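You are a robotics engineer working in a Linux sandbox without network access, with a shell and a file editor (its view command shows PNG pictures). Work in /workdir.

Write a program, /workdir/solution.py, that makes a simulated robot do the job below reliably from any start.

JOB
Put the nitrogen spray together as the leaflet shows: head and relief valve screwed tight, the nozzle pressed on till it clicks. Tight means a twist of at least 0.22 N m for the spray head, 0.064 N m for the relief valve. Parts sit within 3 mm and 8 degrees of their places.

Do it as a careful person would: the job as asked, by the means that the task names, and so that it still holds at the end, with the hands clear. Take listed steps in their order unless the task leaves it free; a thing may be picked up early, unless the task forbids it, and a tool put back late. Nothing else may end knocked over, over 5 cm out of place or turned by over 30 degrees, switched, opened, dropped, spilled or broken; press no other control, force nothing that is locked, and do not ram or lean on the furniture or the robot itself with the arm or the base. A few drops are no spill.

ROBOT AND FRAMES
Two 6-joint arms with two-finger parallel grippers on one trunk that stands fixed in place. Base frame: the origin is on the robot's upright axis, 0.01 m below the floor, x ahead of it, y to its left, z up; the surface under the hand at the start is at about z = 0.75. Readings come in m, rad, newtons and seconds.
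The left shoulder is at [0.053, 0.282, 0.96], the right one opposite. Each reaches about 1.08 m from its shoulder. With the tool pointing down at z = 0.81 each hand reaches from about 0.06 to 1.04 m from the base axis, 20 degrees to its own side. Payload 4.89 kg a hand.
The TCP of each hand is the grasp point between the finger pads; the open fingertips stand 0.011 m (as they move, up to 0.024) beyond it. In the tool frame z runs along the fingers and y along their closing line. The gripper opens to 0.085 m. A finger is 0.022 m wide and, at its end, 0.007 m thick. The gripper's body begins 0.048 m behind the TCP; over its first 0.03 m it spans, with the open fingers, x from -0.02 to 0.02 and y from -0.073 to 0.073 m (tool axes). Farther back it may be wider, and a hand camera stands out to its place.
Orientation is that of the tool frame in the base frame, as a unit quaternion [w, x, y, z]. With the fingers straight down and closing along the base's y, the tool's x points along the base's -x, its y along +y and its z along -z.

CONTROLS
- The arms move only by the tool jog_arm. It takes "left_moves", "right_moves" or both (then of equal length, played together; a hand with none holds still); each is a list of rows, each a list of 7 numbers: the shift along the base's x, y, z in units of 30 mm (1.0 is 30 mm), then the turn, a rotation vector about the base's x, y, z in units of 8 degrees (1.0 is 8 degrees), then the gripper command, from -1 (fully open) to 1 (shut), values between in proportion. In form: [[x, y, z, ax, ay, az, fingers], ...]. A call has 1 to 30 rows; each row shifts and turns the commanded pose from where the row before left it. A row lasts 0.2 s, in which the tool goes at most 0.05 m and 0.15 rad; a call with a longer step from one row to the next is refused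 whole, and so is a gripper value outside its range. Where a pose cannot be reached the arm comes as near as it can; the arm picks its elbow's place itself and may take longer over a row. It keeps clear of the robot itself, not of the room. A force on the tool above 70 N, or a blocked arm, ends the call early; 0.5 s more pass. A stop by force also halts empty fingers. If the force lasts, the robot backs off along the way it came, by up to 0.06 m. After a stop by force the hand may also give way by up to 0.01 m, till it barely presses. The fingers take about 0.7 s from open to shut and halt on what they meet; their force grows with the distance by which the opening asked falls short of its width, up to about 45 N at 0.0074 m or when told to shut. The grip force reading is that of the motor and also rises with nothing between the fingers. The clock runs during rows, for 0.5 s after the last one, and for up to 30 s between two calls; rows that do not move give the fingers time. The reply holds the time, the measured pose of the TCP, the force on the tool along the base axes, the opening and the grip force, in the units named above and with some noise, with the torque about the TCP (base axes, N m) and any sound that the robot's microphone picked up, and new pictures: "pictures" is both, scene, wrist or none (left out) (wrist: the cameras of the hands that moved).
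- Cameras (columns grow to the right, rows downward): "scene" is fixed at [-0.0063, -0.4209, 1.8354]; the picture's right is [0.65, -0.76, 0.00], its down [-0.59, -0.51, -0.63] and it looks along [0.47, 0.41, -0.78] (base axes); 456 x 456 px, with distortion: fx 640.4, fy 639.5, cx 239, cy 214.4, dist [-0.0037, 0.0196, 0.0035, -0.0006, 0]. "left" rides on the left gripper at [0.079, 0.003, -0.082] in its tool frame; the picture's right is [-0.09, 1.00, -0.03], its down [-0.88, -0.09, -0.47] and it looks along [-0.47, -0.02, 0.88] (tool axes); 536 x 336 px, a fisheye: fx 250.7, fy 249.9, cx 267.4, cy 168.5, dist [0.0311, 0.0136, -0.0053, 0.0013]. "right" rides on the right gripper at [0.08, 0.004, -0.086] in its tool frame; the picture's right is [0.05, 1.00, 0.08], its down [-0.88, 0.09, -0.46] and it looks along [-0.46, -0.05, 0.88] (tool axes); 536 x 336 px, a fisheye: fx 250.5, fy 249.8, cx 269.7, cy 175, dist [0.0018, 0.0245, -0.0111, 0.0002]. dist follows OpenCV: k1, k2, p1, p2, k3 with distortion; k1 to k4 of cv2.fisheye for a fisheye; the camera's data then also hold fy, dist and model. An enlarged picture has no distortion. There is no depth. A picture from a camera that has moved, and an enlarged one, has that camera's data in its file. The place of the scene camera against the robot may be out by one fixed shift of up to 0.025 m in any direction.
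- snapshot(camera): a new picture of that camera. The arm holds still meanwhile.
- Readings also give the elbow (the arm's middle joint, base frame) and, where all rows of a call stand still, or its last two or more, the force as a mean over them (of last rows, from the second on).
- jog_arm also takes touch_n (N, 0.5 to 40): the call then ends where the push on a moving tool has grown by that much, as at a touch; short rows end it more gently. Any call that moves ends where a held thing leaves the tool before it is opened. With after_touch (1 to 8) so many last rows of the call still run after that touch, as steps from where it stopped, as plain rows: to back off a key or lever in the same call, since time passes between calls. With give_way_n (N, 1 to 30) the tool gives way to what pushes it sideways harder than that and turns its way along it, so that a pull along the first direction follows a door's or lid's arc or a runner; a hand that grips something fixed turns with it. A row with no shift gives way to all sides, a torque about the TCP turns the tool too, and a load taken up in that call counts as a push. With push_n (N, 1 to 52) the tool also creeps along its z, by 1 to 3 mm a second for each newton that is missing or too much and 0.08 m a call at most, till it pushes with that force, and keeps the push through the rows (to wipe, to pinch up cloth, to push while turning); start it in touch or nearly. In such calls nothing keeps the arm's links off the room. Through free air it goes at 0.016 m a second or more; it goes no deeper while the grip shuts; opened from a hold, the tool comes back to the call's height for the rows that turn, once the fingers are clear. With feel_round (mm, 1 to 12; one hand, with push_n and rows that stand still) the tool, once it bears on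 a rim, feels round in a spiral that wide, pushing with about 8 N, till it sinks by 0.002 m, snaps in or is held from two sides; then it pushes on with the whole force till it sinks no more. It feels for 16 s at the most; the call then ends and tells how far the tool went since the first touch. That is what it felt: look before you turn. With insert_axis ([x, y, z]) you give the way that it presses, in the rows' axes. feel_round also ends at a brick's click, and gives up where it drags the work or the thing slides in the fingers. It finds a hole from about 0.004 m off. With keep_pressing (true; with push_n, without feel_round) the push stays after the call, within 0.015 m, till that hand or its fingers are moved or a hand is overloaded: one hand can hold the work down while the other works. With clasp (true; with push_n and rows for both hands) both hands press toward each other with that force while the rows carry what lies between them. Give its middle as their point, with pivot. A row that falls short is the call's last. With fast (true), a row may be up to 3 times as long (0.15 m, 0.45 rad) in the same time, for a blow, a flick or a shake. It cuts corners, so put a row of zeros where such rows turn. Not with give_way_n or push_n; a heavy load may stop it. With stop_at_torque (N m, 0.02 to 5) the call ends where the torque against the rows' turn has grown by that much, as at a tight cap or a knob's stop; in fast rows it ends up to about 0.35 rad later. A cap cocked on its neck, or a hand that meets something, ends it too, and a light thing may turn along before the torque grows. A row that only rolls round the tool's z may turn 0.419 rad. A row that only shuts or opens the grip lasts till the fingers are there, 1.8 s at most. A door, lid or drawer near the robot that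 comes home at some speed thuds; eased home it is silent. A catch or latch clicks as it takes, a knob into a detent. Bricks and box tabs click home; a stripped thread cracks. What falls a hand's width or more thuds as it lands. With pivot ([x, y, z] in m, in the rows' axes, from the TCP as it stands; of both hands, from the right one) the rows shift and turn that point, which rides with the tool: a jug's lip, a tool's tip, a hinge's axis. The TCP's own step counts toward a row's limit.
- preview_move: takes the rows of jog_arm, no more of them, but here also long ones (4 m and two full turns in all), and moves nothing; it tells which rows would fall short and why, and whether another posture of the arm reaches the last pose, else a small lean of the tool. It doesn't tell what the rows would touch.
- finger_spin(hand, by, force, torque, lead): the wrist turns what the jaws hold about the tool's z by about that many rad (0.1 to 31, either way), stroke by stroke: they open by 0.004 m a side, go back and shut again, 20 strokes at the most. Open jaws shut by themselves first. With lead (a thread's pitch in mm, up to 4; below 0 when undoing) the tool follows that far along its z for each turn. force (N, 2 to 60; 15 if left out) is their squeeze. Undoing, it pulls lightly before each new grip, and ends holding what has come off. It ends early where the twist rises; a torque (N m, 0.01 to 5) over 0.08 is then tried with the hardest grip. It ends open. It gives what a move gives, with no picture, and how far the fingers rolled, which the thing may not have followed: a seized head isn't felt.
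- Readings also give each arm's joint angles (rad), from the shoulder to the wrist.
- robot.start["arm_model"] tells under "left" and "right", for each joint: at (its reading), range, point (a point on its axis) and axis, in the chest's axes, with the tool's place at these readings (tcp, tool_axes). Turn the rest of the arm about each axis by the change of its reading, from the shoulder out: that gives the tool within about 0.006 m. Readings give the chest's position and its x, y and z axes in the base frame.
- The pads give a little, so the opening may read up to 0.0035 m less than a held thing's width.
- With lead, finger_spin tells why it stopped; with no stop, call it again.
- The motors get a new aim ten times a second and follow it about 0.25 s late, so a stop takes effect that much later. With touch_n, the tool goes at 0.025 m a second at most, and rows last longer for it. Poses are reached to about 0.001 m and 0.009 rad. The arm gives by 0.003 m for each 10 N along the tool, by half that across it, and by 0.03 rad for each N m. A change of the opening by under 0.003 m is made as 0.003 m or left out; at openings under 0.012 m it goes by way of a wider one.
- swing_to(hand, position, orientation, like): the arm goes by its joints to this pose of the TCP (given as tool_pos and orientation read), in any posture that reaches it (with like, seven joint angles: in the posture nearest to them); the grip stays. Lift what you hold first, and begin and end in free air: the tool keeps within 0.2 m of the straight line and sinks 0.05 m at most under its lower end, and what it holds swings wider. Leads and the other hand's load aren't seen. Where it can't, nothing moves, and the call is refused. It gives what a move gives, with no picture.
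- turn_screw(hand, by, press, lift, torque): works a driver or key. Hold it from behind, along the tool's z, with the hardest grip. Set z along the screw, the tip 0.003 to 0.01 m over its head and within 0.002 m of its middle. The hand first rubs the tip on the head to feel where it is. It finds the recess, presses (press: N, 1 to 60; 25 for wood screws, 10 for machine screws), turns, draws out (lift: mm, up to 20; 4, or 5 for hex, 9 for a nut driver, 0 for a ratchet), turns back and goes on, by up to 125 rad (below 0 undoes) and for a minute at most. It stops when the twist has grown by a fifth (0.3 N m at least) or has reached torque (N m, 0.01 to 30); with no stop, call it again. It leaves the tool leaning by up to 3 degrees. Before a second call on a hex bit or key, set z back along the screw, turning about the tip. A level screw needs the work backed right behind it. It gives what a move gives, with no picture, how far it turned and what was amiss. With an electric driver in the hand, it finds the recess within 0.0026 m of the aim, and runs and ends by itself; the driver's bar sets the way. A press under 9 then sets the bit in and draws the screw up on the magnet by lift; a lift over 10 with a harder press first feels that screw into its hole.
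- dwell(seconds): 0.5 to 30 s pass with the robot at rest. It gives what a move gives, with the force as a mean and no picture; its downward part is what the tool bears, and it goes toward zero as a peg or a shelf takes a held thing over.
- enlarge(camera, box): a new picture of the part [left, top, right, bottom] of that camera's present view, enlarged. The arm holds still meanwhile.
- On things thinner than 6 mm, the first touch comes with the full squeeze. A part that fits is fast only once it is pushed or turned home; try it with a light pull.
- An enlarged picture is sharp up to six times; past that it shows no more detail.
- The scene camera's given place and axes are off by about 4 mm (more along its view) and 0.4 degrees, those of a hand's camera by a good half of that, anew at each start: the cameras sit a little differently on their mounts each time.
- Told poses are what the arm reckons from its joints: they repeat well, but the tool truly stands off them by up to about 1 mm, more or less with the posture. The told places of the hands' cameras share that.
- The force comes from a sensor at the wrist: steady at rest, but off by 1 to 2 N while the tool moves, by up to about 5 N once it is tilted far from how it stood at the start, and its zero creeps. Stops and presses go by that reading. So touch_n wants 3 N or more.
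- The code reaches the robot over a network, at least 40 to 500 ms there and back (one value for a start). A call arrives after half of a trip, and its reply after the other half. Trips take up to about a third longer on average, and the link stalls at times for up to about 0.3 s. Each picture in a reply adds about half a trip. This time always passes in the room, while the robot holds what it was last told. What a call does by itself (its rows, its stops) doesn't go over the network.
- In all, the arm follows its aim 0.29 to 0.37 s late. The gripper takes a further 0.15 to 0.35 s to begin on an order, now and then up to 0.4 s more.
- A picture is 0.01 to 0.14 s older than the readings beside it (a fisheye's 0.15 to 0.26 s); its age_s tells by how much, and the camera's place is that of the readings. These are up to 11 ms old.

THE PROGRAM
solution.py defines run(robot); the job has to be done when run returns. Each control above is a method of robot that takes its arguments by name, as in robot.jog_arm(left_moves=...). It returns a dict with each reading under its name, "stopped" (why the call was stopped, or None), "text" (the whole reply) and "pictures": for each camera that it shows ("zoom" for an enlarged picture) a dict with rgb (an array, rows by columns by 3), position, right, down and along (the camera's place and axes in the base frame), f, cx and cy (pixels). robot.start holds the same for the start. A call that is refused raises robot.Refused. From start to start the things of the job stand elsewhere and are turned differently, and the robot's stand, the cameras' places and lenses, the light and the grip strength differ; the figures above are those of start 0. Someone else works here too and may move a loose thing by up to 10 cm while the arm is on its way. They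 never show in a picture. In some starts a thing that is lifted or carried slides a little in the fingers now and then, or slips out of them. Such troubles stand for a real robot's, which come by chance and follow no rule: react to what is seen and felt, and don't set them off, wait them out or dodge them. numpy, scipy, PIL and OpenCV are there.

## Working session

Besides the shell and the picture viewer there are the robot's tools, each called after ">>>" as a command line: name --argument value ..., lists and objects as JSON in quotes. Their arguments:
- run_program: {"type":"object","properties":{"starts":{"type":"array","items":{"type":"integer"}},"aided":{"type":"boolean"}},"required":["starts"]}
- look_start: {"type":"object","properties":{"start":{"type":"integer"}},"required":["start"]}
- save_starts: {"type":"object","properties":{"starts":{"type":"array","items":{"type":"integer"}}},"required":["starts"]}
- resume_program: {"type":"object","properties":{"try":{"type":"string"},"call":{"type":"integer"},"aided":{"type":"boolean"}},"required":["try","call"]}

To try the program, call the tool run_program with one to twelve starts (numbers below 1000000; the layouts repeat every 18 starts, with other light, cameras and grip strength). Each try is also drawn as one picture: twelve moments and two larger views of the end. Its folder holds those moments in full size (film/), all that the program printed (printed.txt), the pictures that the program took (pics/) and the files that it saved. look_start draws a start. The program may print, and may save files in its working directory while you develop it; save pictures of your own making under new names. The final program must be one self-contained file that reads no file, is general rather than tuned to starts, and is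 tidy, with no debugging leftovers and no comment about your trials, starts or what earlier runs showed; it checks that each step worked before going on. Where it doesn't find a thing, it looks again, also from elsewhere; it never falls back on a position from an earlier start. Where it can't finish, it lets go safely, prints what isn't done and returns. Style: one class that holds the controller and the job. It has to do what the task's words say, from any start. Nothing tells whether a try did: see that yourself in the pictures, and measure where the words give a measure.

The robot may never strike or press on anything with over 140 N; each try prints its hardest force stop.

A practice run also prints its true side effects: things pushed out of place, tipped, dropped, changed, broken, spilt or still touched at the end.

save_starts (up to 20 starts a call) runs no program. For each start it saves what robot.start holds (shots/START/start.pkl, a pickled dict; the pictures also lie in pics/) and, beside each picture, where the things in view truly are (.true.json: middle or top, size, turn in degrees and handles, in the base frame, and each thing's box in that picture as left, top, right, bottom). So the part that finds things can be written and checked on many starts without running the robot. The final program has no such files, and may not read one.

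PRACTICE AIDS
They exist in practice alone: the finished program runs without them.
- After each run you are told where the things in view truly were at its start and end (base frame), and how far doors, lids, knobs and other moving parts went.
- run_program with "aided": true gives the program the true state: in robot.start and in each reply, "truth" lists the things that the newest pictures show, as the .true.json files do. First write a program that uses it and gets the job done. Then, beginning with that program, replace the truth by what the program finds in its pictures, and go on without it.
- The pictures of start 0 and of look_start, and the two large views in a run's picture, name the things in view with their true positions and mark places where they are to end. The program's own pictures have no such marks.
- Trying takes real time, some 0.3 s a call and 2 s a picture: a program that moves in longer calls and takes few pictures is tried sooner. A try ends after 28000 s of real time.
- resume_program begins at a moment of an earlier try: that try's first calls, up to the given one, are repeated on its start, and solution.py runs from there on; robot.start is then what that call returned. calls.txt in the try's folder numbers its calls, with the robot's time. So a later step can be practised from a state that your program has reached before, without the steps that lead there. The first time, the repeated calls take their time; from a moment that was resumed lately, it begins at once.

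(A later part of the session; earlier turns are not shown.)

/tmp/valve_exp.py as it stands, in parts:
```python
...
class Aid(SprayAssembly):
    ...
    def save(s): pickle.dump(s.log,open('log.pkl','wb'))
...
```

```bash
cd /workdir && wc -l solution.py && head -30 runs/065_start84/calls.txt && for s in 84 85 86 87 88 89 90 91 92 93 94 95; do echo "== $s"; grep -i -n -E "thud|left the|leaves|slip|fell" runs/065_start$s/calls.txt | cut -c1-260; done
```

```text
1742 solution.py
1 1.6 s jog_arm
2 3.4 s jog_arm
3 3.6 s enlarge
4 4.0 s enlarge
5 6.8 s jog_arm
6 11.1 s jog_arm
7 11.3 s enlarge
8 14.2 s jog_arm
9 14.5 s enlarge
10 17.4 s jog_arm
11 17.7 s enlarge
12 21.6 s jog_arm
13 26.5 s jog_arm
14 26.7 s enlarge
15 29.7 s jog_arm
16 29.9 s enlarge
17 32.9 s jog_arm
18 33.1 s enlarge
19 37.5 s jog_arm
20 37.7 s enlarge
21 41.9 s jog_arm
22 46.0 s jog_arm
23 46.2 s enlarge
24 51.2 s jog_arm
25 51.4 s enlarge
26 55.7 s jog_arm
27 59.8 s jog_arm
28 60.0 s enlarge
29 65.4 s jog_arm
30 65.6 s enlarge
== 84
== 85
== 86
== 87
== 88
== 89
== 90
== 91
== 92
== 93
== 94
== 95
```

```bash
cd /workdir && cat > /tmp/mont.py <<'E'
import glob, sys
from PIL import Image, ImageDraw
cases=[(84,57),(90,89),(92,97),(94,78),(94,111)]
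W,H=230,170
n=8
im=Image.new('RGB',(W*n,H*len(cases)))
d=ImageDraw.Draw(im)
for r,(s,i) in enumerate(cases):
    f=sorted(glob.glob(f'runs/065_start{s}/pics/*_zoom.png'))
    for c,k in enumerate(range(i-6,i+2)):
        p=Image.open(f[k]).convert('RGB'); p.thumbnail((W,H))
        im.paste(p,(c*W,r*H))
        d.text((c*W+2,r*H+2),f'{s}:{f[k].split("/")[-1]}',fill=(255,255,0))
im.save('/tmp/searches_065.png')
E
python3 /tmp/mont.py
```

```text
(no output)
```

View /tmp/searches_065.png

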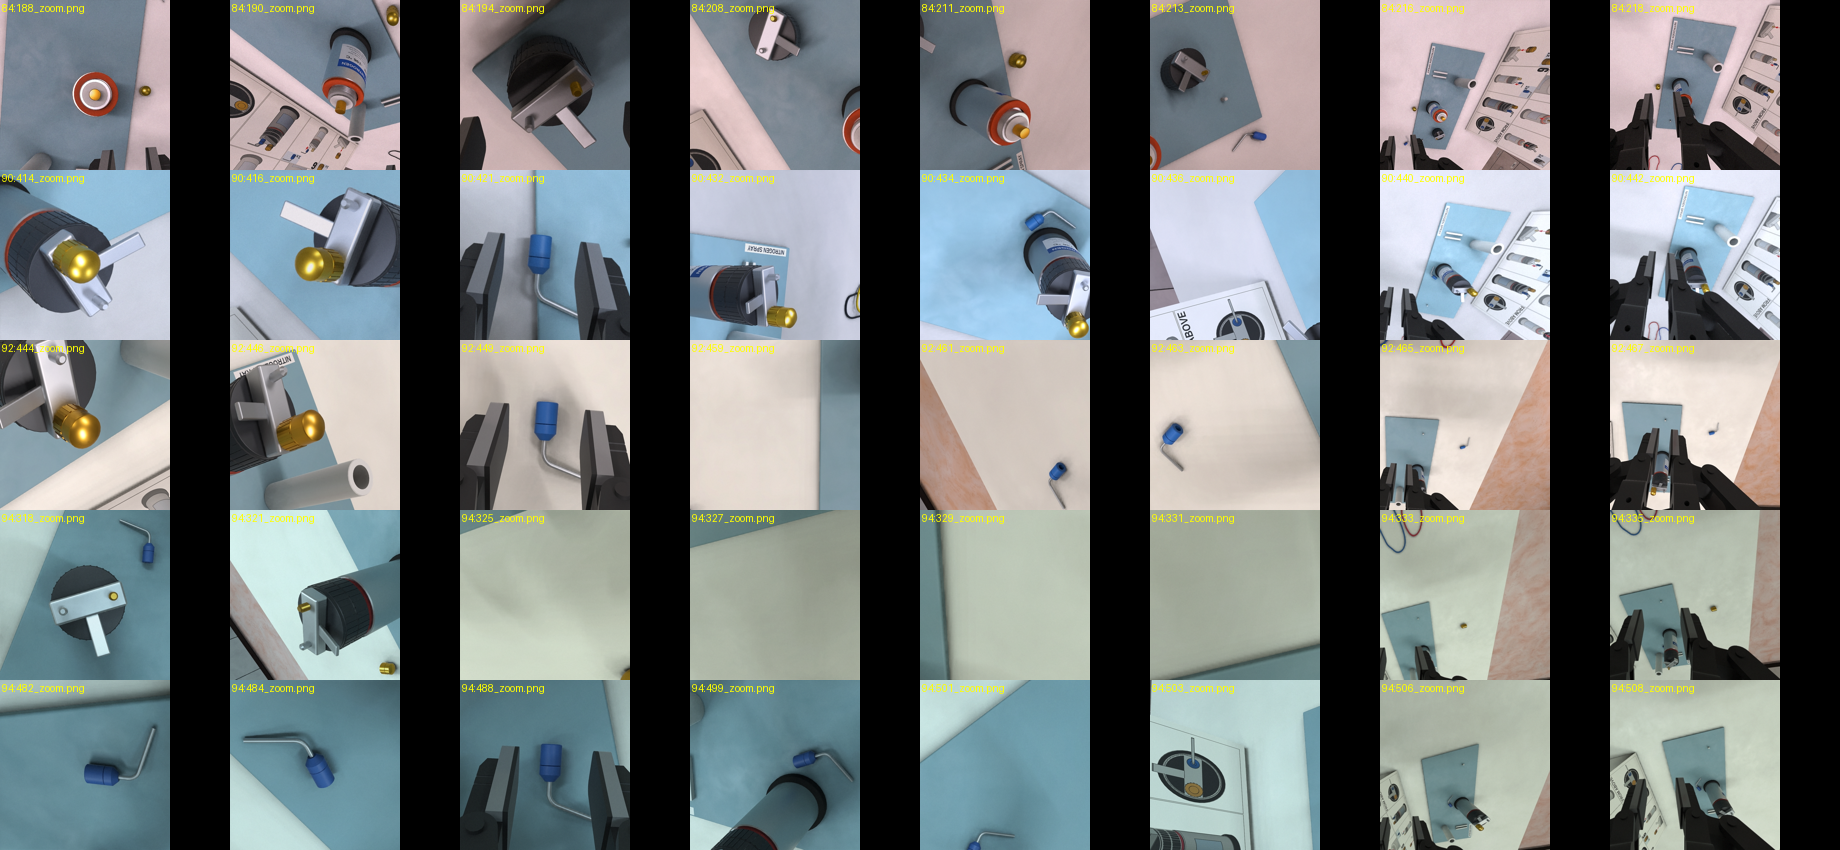

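```bash
cd /workdir && grep -n "def " solution.py | sed -n 1,200p && grep -n -E "Lost|lost" solution.py | head -40
```

```text
38:def norm(v):
42:def dot(a, b):
46:def unit(v):
50:def heading(angle):
54:def angles(count):
58:def bearing(v):
62:def wrap(angle):
66:def directions(count, rises):
71:def turned(vector):
75:def turn_between(a, b):
80:def pose_of(place=np.zeros(3), axes=np.eye(3)):
88:def camera_pose(picture):
92:def axes_of(z, x):
99:def shifted(pose, shift):
103:def spun(pose, angle):
108:def placed(pose, points):
115:def grid(low, high, step):
119:def cylinder_gap(points, start, end, radius):
128:def hidden_by(faces, eye, points):
135:def sample(image, pixels):
139:def finger_length(opening):
144:def hand_spheres(opening):
162:def hand_boxes(opening):
173:def lathe(*profile, foot=(0, 0, 0), axis=Z):
179:def box(xs, ys, zs):
183:def piece(points, tint=None, outlined=True):
190:def post(radius, low, high, x=0, y=0):
194:def handle(width, front, tilts=(-40, -25, -12, 0, 12, 24, 35, 48, 58, 75, 90), kind="across", early=0, to_mount=False):
273:    def __init__(self, robot):
288:    def metres(self, millimetres):
292:    def floor(self):
295:    def middle(self, name, pose):
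298:    def focus(self, name, pose):
302:    def note(self, name, pose):
310:    def count_as_fitted(self, name, fitted=True):
319:    def spheres(self, name, pose):
330:    def height(self, points):
336:    def gap(self, points, ignore=()):
348:    def measure_arm(self, hand):
360:    def tool(self, hand):
364:    def width(self, hand):
367:    def nearer_first(self, point):
370:    def overreach(self, points):
376:    def posture(self, hand, poses):
406:    def arm_gap(self, hand, points):
414:    def clearance(self, hand, poses, slack=0.0):
426:    def pad_height(self, poses, opening):
430:    def elbow_room(self, hand, poses, opening, ignore=()):
440:    def effort(self, hand, poses):
445:    def line(self, hand, start, end, step=0.012):
457:    def route(self, hand, goal):
495:    def call(self, control, **arguments):
502:    def follow(self, hand, poses, rest=1, **options):
515:    def move(self, hand, *corners, step=0.03, **options):
521:    def rise(self, hand, by, **options):
524:    def settle(self, hand, goal, within=0.0005):
529:    def travel(self, hand, goal, **options):
535:    def go_to_best(self, hand, poses, cost):
548:    def grip(self, hand, opening):
553:    def park(self, hand):
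557:    def make_room(self, hand):
564:    def zoom(self, hand, point, size):
581:    def viewpoints(self, hand, point, distance, rises=(72, 55, 38), ignore=()):
596:    def look_round(self, hand, point, size, ignore=()):
608:    def balance_white(self, hand, views):
615:    def tint(self, view, name):
630:    def eye(self, view):
633:    def project(self, view, points):
638:    def rays(self, view, pixels):
641:    def sees(self, view, points, ignore=()):
651:    def vote(self, views, points, tint, ignore=()):
660:    def clouds(self, views, tint, low, high, step, radius, ignore=()):
691:    def whole(self, name):
694:    def outline(self, view, name, pose, count=None):
718:    def edges(self, view, outline, pose, reach):
740:    def misfit(self, view, pose, rows):
743:    def fit(self, name, pose, views, freedom=ANY_WAY, reaches=(4, 3, 2, 1.2, 0.7, 0, 0), count=None):
770:    def guesses(self, name, views, near):
796:    def spill(self, name, pose, views):
806:    def belief(self, name, views, fit):
819:    def recognise(self, name, views, guesses, freedom=ANY_WAY):
821:        def best(fits, count):
839:    def overview(self, centre):
853:    def find_board(self, views):
871:    def find_bores(self, views):
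888:    def find_leaflet(self, views):
925:    def update_leaflet(self, views):
931:    def calibrate(self, hand, views):
940:        def add(view):
946:        def misfits(x):
969:    def note_furniture(self, views):
984:    def survey(self):
1005:    def spot(self, name, views):
1009:    def candidates(self, name, views):
1023:    def close_views(self, name, point, margin):
1032:    def inspect_canister(self, near):
1043:    def inspect(self, name, near, expected=None):
1073:    def search(self, name):
1086:    def seat(self, name, level):
1092:    def is_at_seat(self, name, pose):
1096:    def is_seated(self, name, level="loose", aside=0.003):
1104:    def holds(self, pose, place, opening, leans):
1128:    def over_seat(self, name, way, spin, level="clear"):
1132:    def spins(self, name, way, leeway=0.0):
1144:    def grasps(self, name, pose, variety=0.0, leans=(0,), least=0.0):
1168:    def direct(self, name, ways):
1172:    def held_pose(self, hand):
1175:    def close_up(self, hand, name, pose):
1178:    def hover(self, hand, pose, opening, height=0.05):
1184:    def pick(self, name, way):
1203:    def close_on(self, hand, width):
1207:    def lower_to(self, hand, goal):
1217:    def load(self, hand, count=1):
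1227:    def ease(self, hand, free):
1234:    def let_go(self, hand, opening=None, backwards=False):
1245:    def shoves(self, name):
1276:    def shove(self, name):
1287:    def pinches(self, name):
1306:    def fetch(self, name):
1327:    def level_ring(self):
1338:    def dislodge(self, name, attempt):
1350:    def draw_canister_near(self):
1370:    def resting_places(self, hand, height):
1395:    def put_down(self, hand):
1411:    def has_lost(self, hand):
1414:    def side_view(self, hand, point, size):
1425:    def track_canister(self, views, needed=1):
1444:    def fit_held(self, hand, views):
1459:    def take_aim(self, hand):
1474:    def carry_to_seat(self, name, way, spins):
1484:    def insert(self, name, way, spin, offsets):
1503:    def put_on(self, name, way):
1528:    def mount(self, name):
1554:    def find_canister_again(self):
1559:    def look_again(self, name):
1575:    def crown(self, name):
1581:    def strokes(self, name, hand, count, first=0.0):
1594:    def take_hold(self, name, hand, pose, readings=1):
1609:    def turn_with(self, name, hand, before):
1617:    def run_down(self, hand, thread, angle, free):
1627:    def tighten(self, hand, thread, angle, free, wanted):
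1642:    def screw(self, name):
1672:    def press(self, name):
1698:    def is_home(self, name):
1702:    def fit_part(self, name):
1717:    def clear_hands(self):
1728:    def assemble(self):
1741:def run(robot):
1239:            if self.has_lost(hand):
1399:        if not self.has_lost(hand):
1404:            if self.travel(hand, shifted(pose @ self.arms[hand].hold, height * Z)) or self.has_lost(hand):
1406:        if not self.has_lost(hand):
1411:    def has_lost(self, hand):
1480:            if self.has_lost(way.hand):
1498:            if short < min(0.5 * (mouth - loose)[2, 3], 0.004) or self.has_lost(hand):
1521:            if missing == name or self.has_lost(hand):
```

```bash
cd /workdir && ls runs/065_start85 && for s in 84 85 86 87 88 89 90 91 92 93 94 95; do echo "$s zooms $(ls runs/065_start$s/pics/*_zoom.png | wc -l) calls $(tail -1 runs/065_start$s/calls.txt)"; done; cat runs/065_start84/pics/208_zoom.json
```

```text
calls.txt
film
film.png
pics
printed.txt
solution.py
84 zooms 110 calls 462 1066.6 s jog_arm
85 zooms 110 calls 501 1250.5 s jog_arm
86 zooms 96 calls 433 1120.0 s jog_arm
87 zooms 99 calls 441 1124.3 s jog_arm
88 zooms 93 calls 391 862.3 s jog_arm
89 zooms 110 calls 452 1050.1 s jog_arm
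90 zooms 113 calls 481 1127.7 s jog_arm
91 zooms 95 calls 395 859.2 s jog_arm
92 zooms 122 calls 498 1180.3 s jog_arm
93 zooms 98 calls 463 1043.7 s jog_arm
94 zooms 132 calls 520 1320.2 s jog_arm
95 zooms 112 calls 508 1230.0 s jog_arm
{"position": [0.6198, -0.0244, 1.1317], "right": [-0.7997, 0.6003, -0.011], "down": [0.5273, 0.7109, 0.4655], "along": [0.2872, 0.3665, -0.885], "f": 872.7, "cx": 521.3, "cy": 569.5, "age_s": 0.208}
```

```bash
cd /workdir && sed -n 1040,1085p solution.py && sed -n 1500,1575p solution.py && sed -n 1698,1742p solution.py
```

```text
            self.note("canister", best.pose)
        return best.match > GOOD_MATCH

    def inspect(self, name, near, expected=None):
        """Looks closely for the thing near a point, and notes its pose if it is there."""
        if name == "canister":
            return self.inspect_canister(near)
        views, tracked = self.close_views(name, near, 60 if expected is None else 30), None
        if not views:
            return False
        if expected is not None and name != "head" and self.is_at_seat(name, expected):
            tracked = self.track_canister(views, 2)
            views = tracked.views if tracked else views
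        best = Record(match=0.0)
        if expected is not None:
            best = self.fit(name, expected, views)
            best.match = self.belief(name, views, best)
        for guesses in self.guesses(name, views, near) if best.match < 0.6 else ():
            best = max(best, self.recognise(name, views, guesses), key=lambda fit: fit.match)
            if best.match > 0.6:
                break
        if best.match < GOOD_MATCH:
            return False
        self.note(name, best.pose)
        if self.is_seated(name, aside=0.003 if tracked else 0.04):
            upright = pose_of(axes=axes_of(Z, best.pose[:3, 0]))
            upright = shifted(upright, self.focus(name, best.pose) - self.focus(name, upright))
            self.note(name, self.fit(name, upright, views, UPRIGHT, (1, 0, 0)).pose)
            if not tracked:
                off = (self.poses[name] - self.seat(name, "loose"))[:3, 3]
                self.note("canister", shifted(self.poses["canister"], off * (1 - Z)))
        return True

    def search(self, name):
        """Finds a thing whose place is not known, looking ever wider."""
        centre = self.poses.get(name, self.poses["board"])[:3, 3]
        for off in ([0, 0, 0], [0.05, 0.05, 0], [0.05, 0.3, 0], [0.05, -0.3, 0], [-0.2, 0.2, 0], [-0.2, -0.2, 0]):
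            views = self.overview(np.clip(centre + off, [0.5, -0.4, 0], [0.85, 0.4, 1]))
            self.update_leaflet(views)
            if self.spot(name, views):
                return
            centre = self.poses["board"][:3, 3]
        raise RuntimeError(f"the {name} was not found")

    # ---------------------------------------------------------------- handling parts

            self.rise(hand, (mouth - self.tool(hand))[2, 3] + 0.0025)
        return False

    def put_on(self, name, way):
        """Carries the held part to its seat, aims from high and from close, and sets it on; tells if it went in."""
        hand, spin, spins = way.hand, None, self.spins(name, way)
        for attempt in range(7):
            close = spin in spins
            spin = spin if close else self.carry_to_seat(name, way, spins)
            if spin is None:
                return False
            missing = self.take_aim(hand)
            way.hold = self.arms[hand].hold
            spins = self.spins(name, way, leeway=0.003)
            if not missing and spin in spins and attempt < 6:
                offsets = [0 * Z, *0.001 * heading(angles(4) + attempt)][:5 if attempt > 1 else 1]
                if close and self.insert(name, way, spin, offsets):
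                    return True
                self.move(hand, self.over_seat(name, way, spin), step=0.005, rest=3, touch_n=5)
            elif close:
                self.rise(hand, LONGEST_SLIDE)
            if missing == name or self.has_lost(hand):
                return False
            if missing:
                self.find_canister_again()
                spin, spins = None, self.spins(name, way)
        return False

    def mount(self, name):
        """Brings a part from wherever it is onto its seat."""
        for attempt in range(12):
            if name not in self.solids:
                self.search(name)
            if self.is_seated(name):
                self.count_as_fitted(name)
                return
            ways = self.grasps(name, self.poses[name], 0.25 * attempt)
            if len(ways) < 4 or attempt > 3:
                ways = self.grasps(name, self.poses[name], 0.25 * attempt, range(-40, 41, 10), -0.003)
            direct = list(itertools.islice(self.direct(name, ways), 3))
            ways = ways[:4] if attempt % 4 < 3 else []
            way = next((way for way in direct + ways
                        if self.hover(way.hand, self.poses[name] @ way.hold, way.opening)), None)
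            if way is None:
                self.dislodge(name, attempt)
            elif self.pick(name, way):
                if any(way is each for each in direct) and self.put_on(name, way):
                    self.let_go(way.hand, backwards=True)
                    self.note(name, shifted(self.poses[name], (self.seat(name, "loose") - self.poses[name])[:3, 3]))
                else:
                    self.put_down(way.hand)
            self.look_again(name)
        raise RuntimeError(f"the {name} could not be set on its seat")

    def find_canister_again(self):
        top = self.poses["head"][:3, 3] + 0.02 * Z if "head" in self.fitted else self.seat("ring", "mouth")[:3, 3]
        if not self.inspect_canister(top):
            self.search("canister")

    def look_again(self, name):
        """Looks for a part where it was last, and forgets its place if it is not there."""
        pose, canister = self.poses[name], self.poses["canister"]
        found = self.inspect(name, self.focus(name, pose), pose)
        if not found and self.is_at_seat(name, pose):
            self.count_as_fitted(name)
            places = self.candidates("canister", self.overview(pose[:3, 3]))
            moved = [place for place in places if norm((place - canister[:3, 3])[:2]) > 0.02]
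            found = any(self.inspect_canister(place) for place in moved)
            self.count_as_fitted(name, False)
            found = found and self.inspect(name, self.focus(name, self.poses[name]), self.poses[name])
        if not found:
            self.solids.pop(name, None)

    # ---------------------------------------------------------------- screwing and pressing

    def crown(self, name):
    def is_home(self, name):
        turn = turn_between(self.poses[name], self.seat(name, "home"))[2] if name == "nozzle" else 0
        return name in self.solids and self.is_seated(name, "home") and abs(turn) < radians(4)

    def fit_part(self, name):
        """Sets a part on its seat, fastens it if it has to be, and sees that it is home."""
        fasten = {"head": self.screw, "valve": self.screw, "nozzle": self.press}.get(name)
        for _ in range(4):
            self.mount(name)
            if not fasten:
                return
            fast = fasten(name)
            self.count_as_fitted(name, False)
            self.look_again(name)
            if fast and self.is_home(name):
                self.count_as_fitted(name)
                return
        raise RuntimeError(f"the {name} did not go home")

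    def clear_hands(self):
        for hand in HANDS:
            if self.arms[hand].held:
                self.put_down(hand)
            elif self.arms[hand].opening == 0:
                self.let_go(hand)
        for hand in HANDS:
            self.make_room(hand)
            if not self.park(OTHER[hand]):
                self.rise(OTHER[hand], 0.1, touch_n=8)

    def assemble(self):
        to_do = list(PARTS)
        try:
            self.survey()
            self.draw_canister_near()
            while to_do:
                self.fit_part(to_do[0])
                print(f"The {to_do.pop(0)} is in place.")
        except Exception as trouble:
            print(f"Stopped: {trouble}. Not done: {', '.join(to_do)}.")
        self.clear_hands()


def run(robot):
    SprayAssembly(robot).assemble()
```

```bash
cd /workdir && cat > /tmp/mont2.py <<'E'
import glob, sys
from PIL import Image, ImageDraw
W=H=100
n=19
for tag,starts in (('a',(84,85,86,87)),('b',(88,89,90,91)),('c',(92,93,94,95))):
    files=[sorted(glob.glob(f'runs/065_start{s}/pics/*_zoom.png'))[14:] for s in starts]
    rows=sum((len(f)+n-1)//n for f in files)
    im=Image.new('RGB',(W*n,H*rows)); d=ImageDraw.Draw(im); r0=0
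    for s,f in zip(starts,files):
        for k,x in enumerate(f):
            p=Image.open(x).convert('RGB'); p.thumbnail((W,H))
            xy=((k%n)*W,(r0+k//n)*H)
            im.paste(p,xy); d.text((xy[0]+1,xy[1]+1),f'{s}:{x.split("/")[-1][:3]}',fill=(255,0,0))
        r0+=(len(f)+n-1)//n
    im.save(f'/tmp/all_065_{tag}.png'); print(im.size)
E
python3 /tmp/mont2.py
```

```text
(1900, 2200)
(1900, 2200)
(1900, 2400)
```

View /tmp/all_065_a.png

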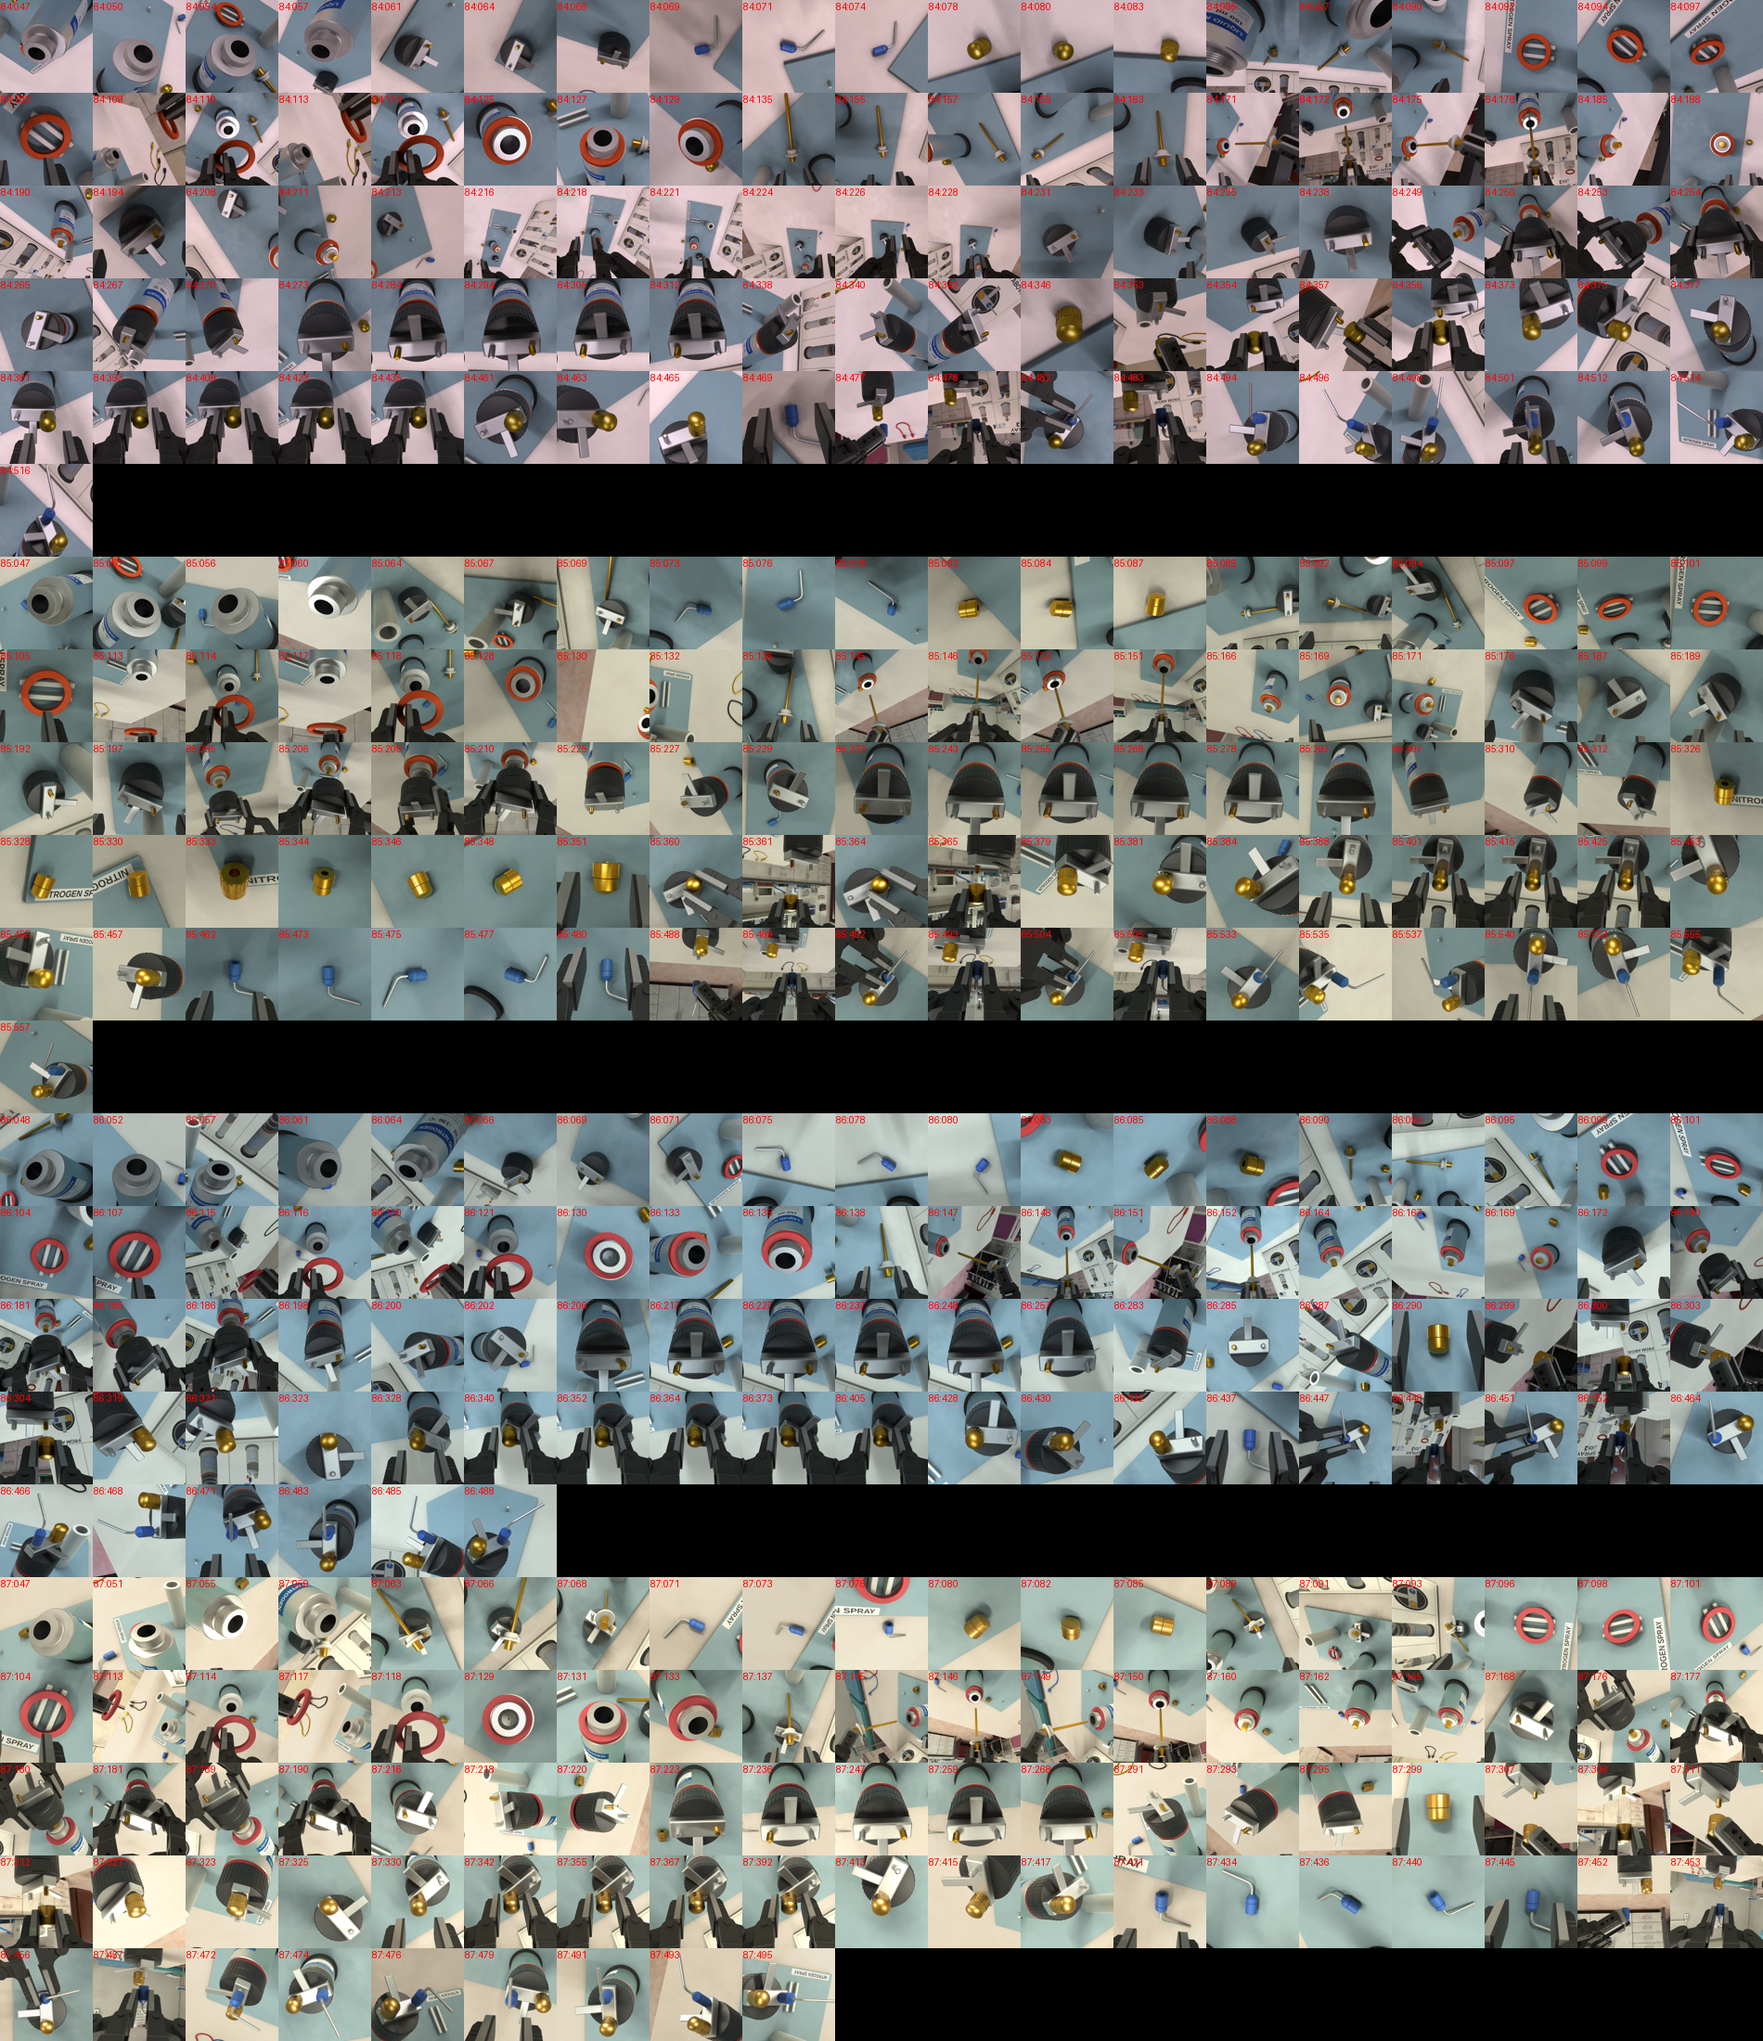

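View /tmp/all_065_b.png

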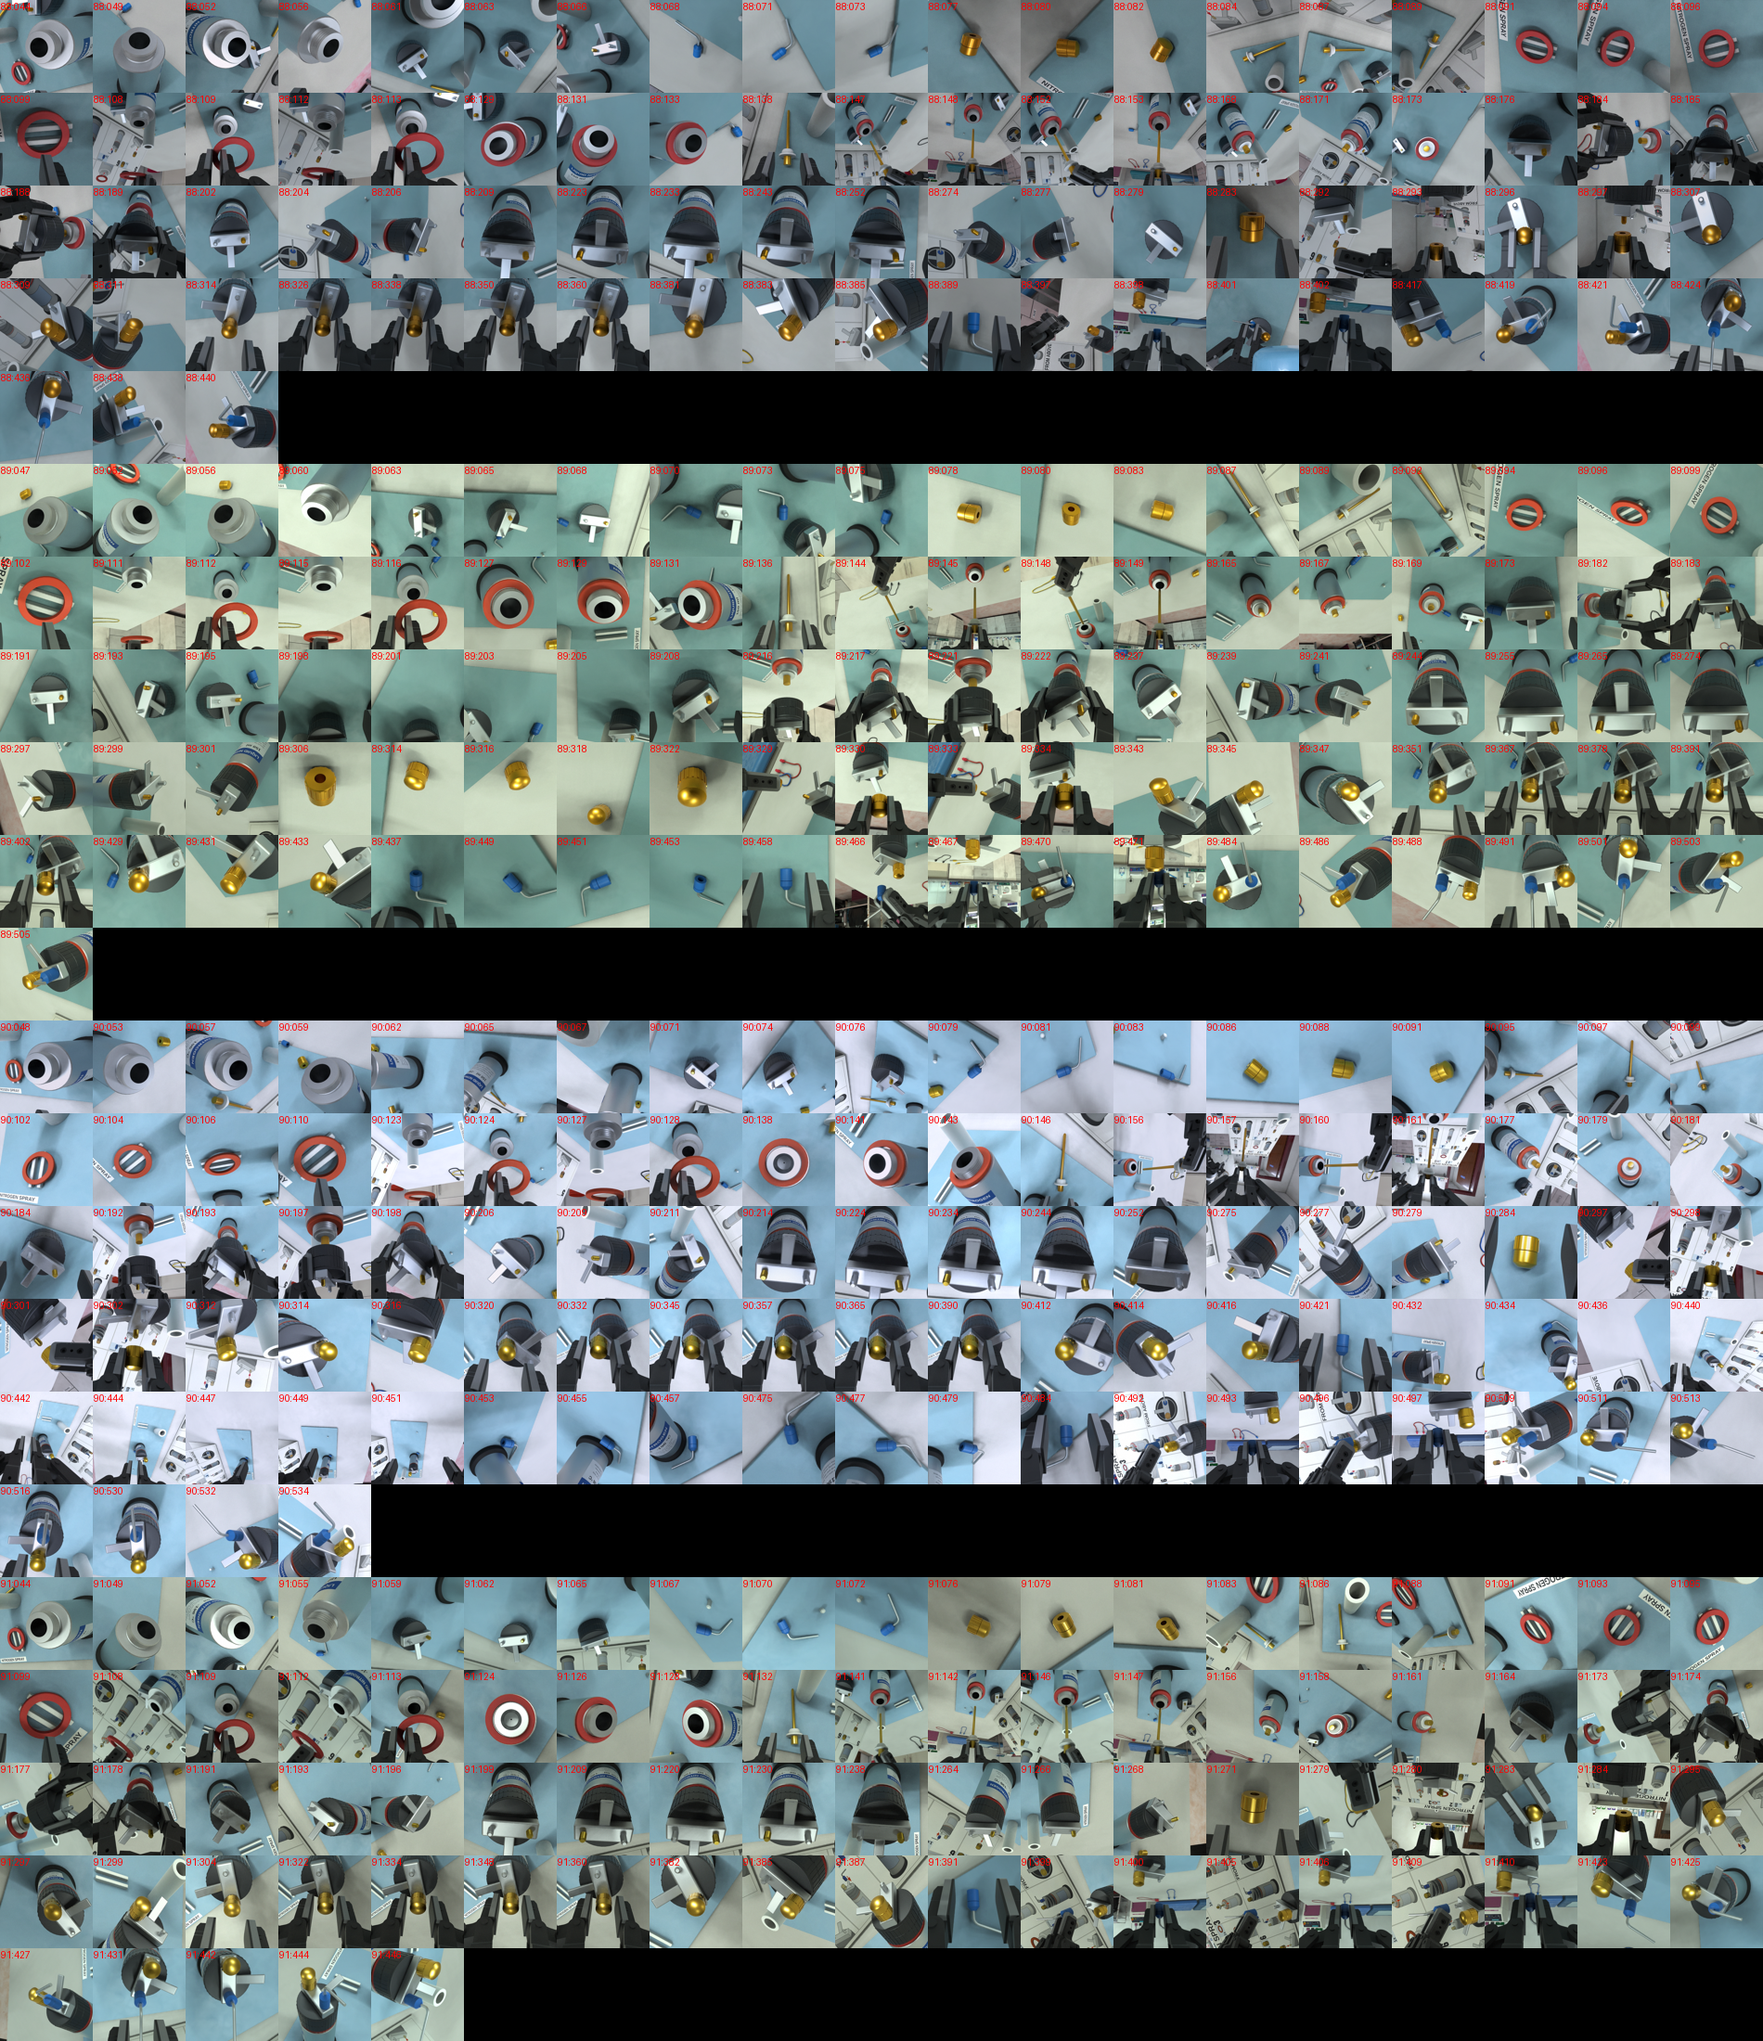

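View /tmp/all_065_c.png

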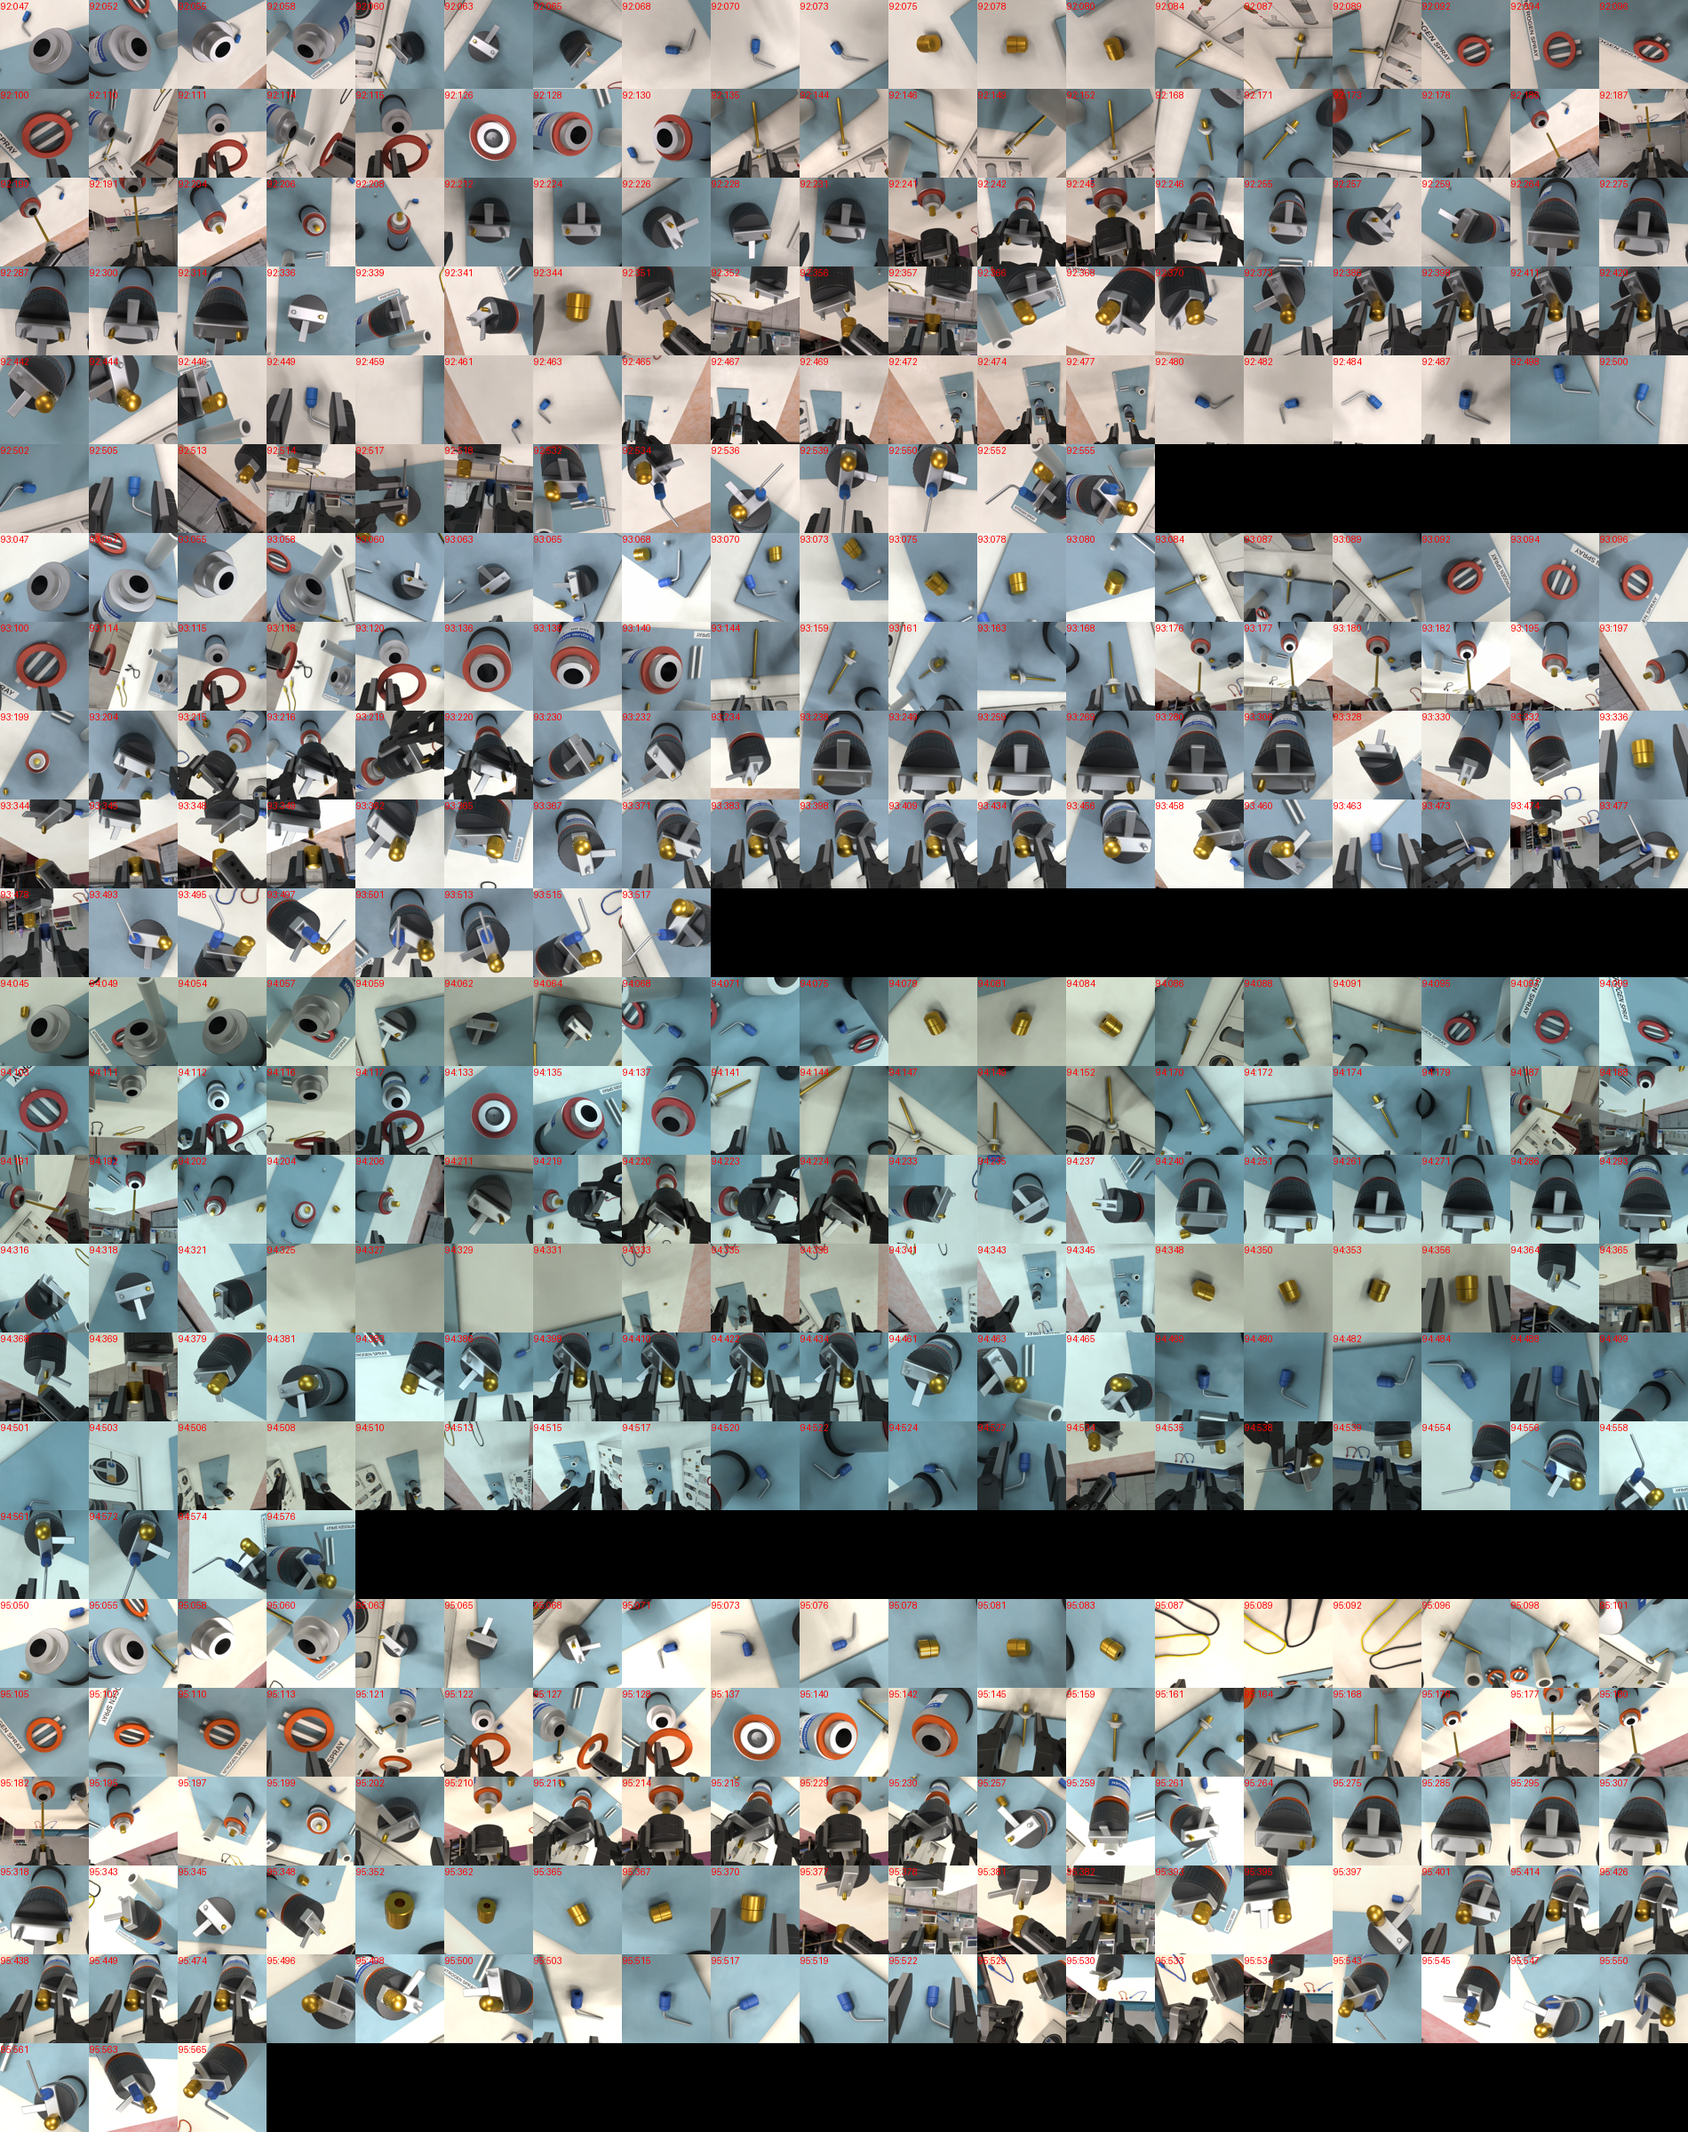

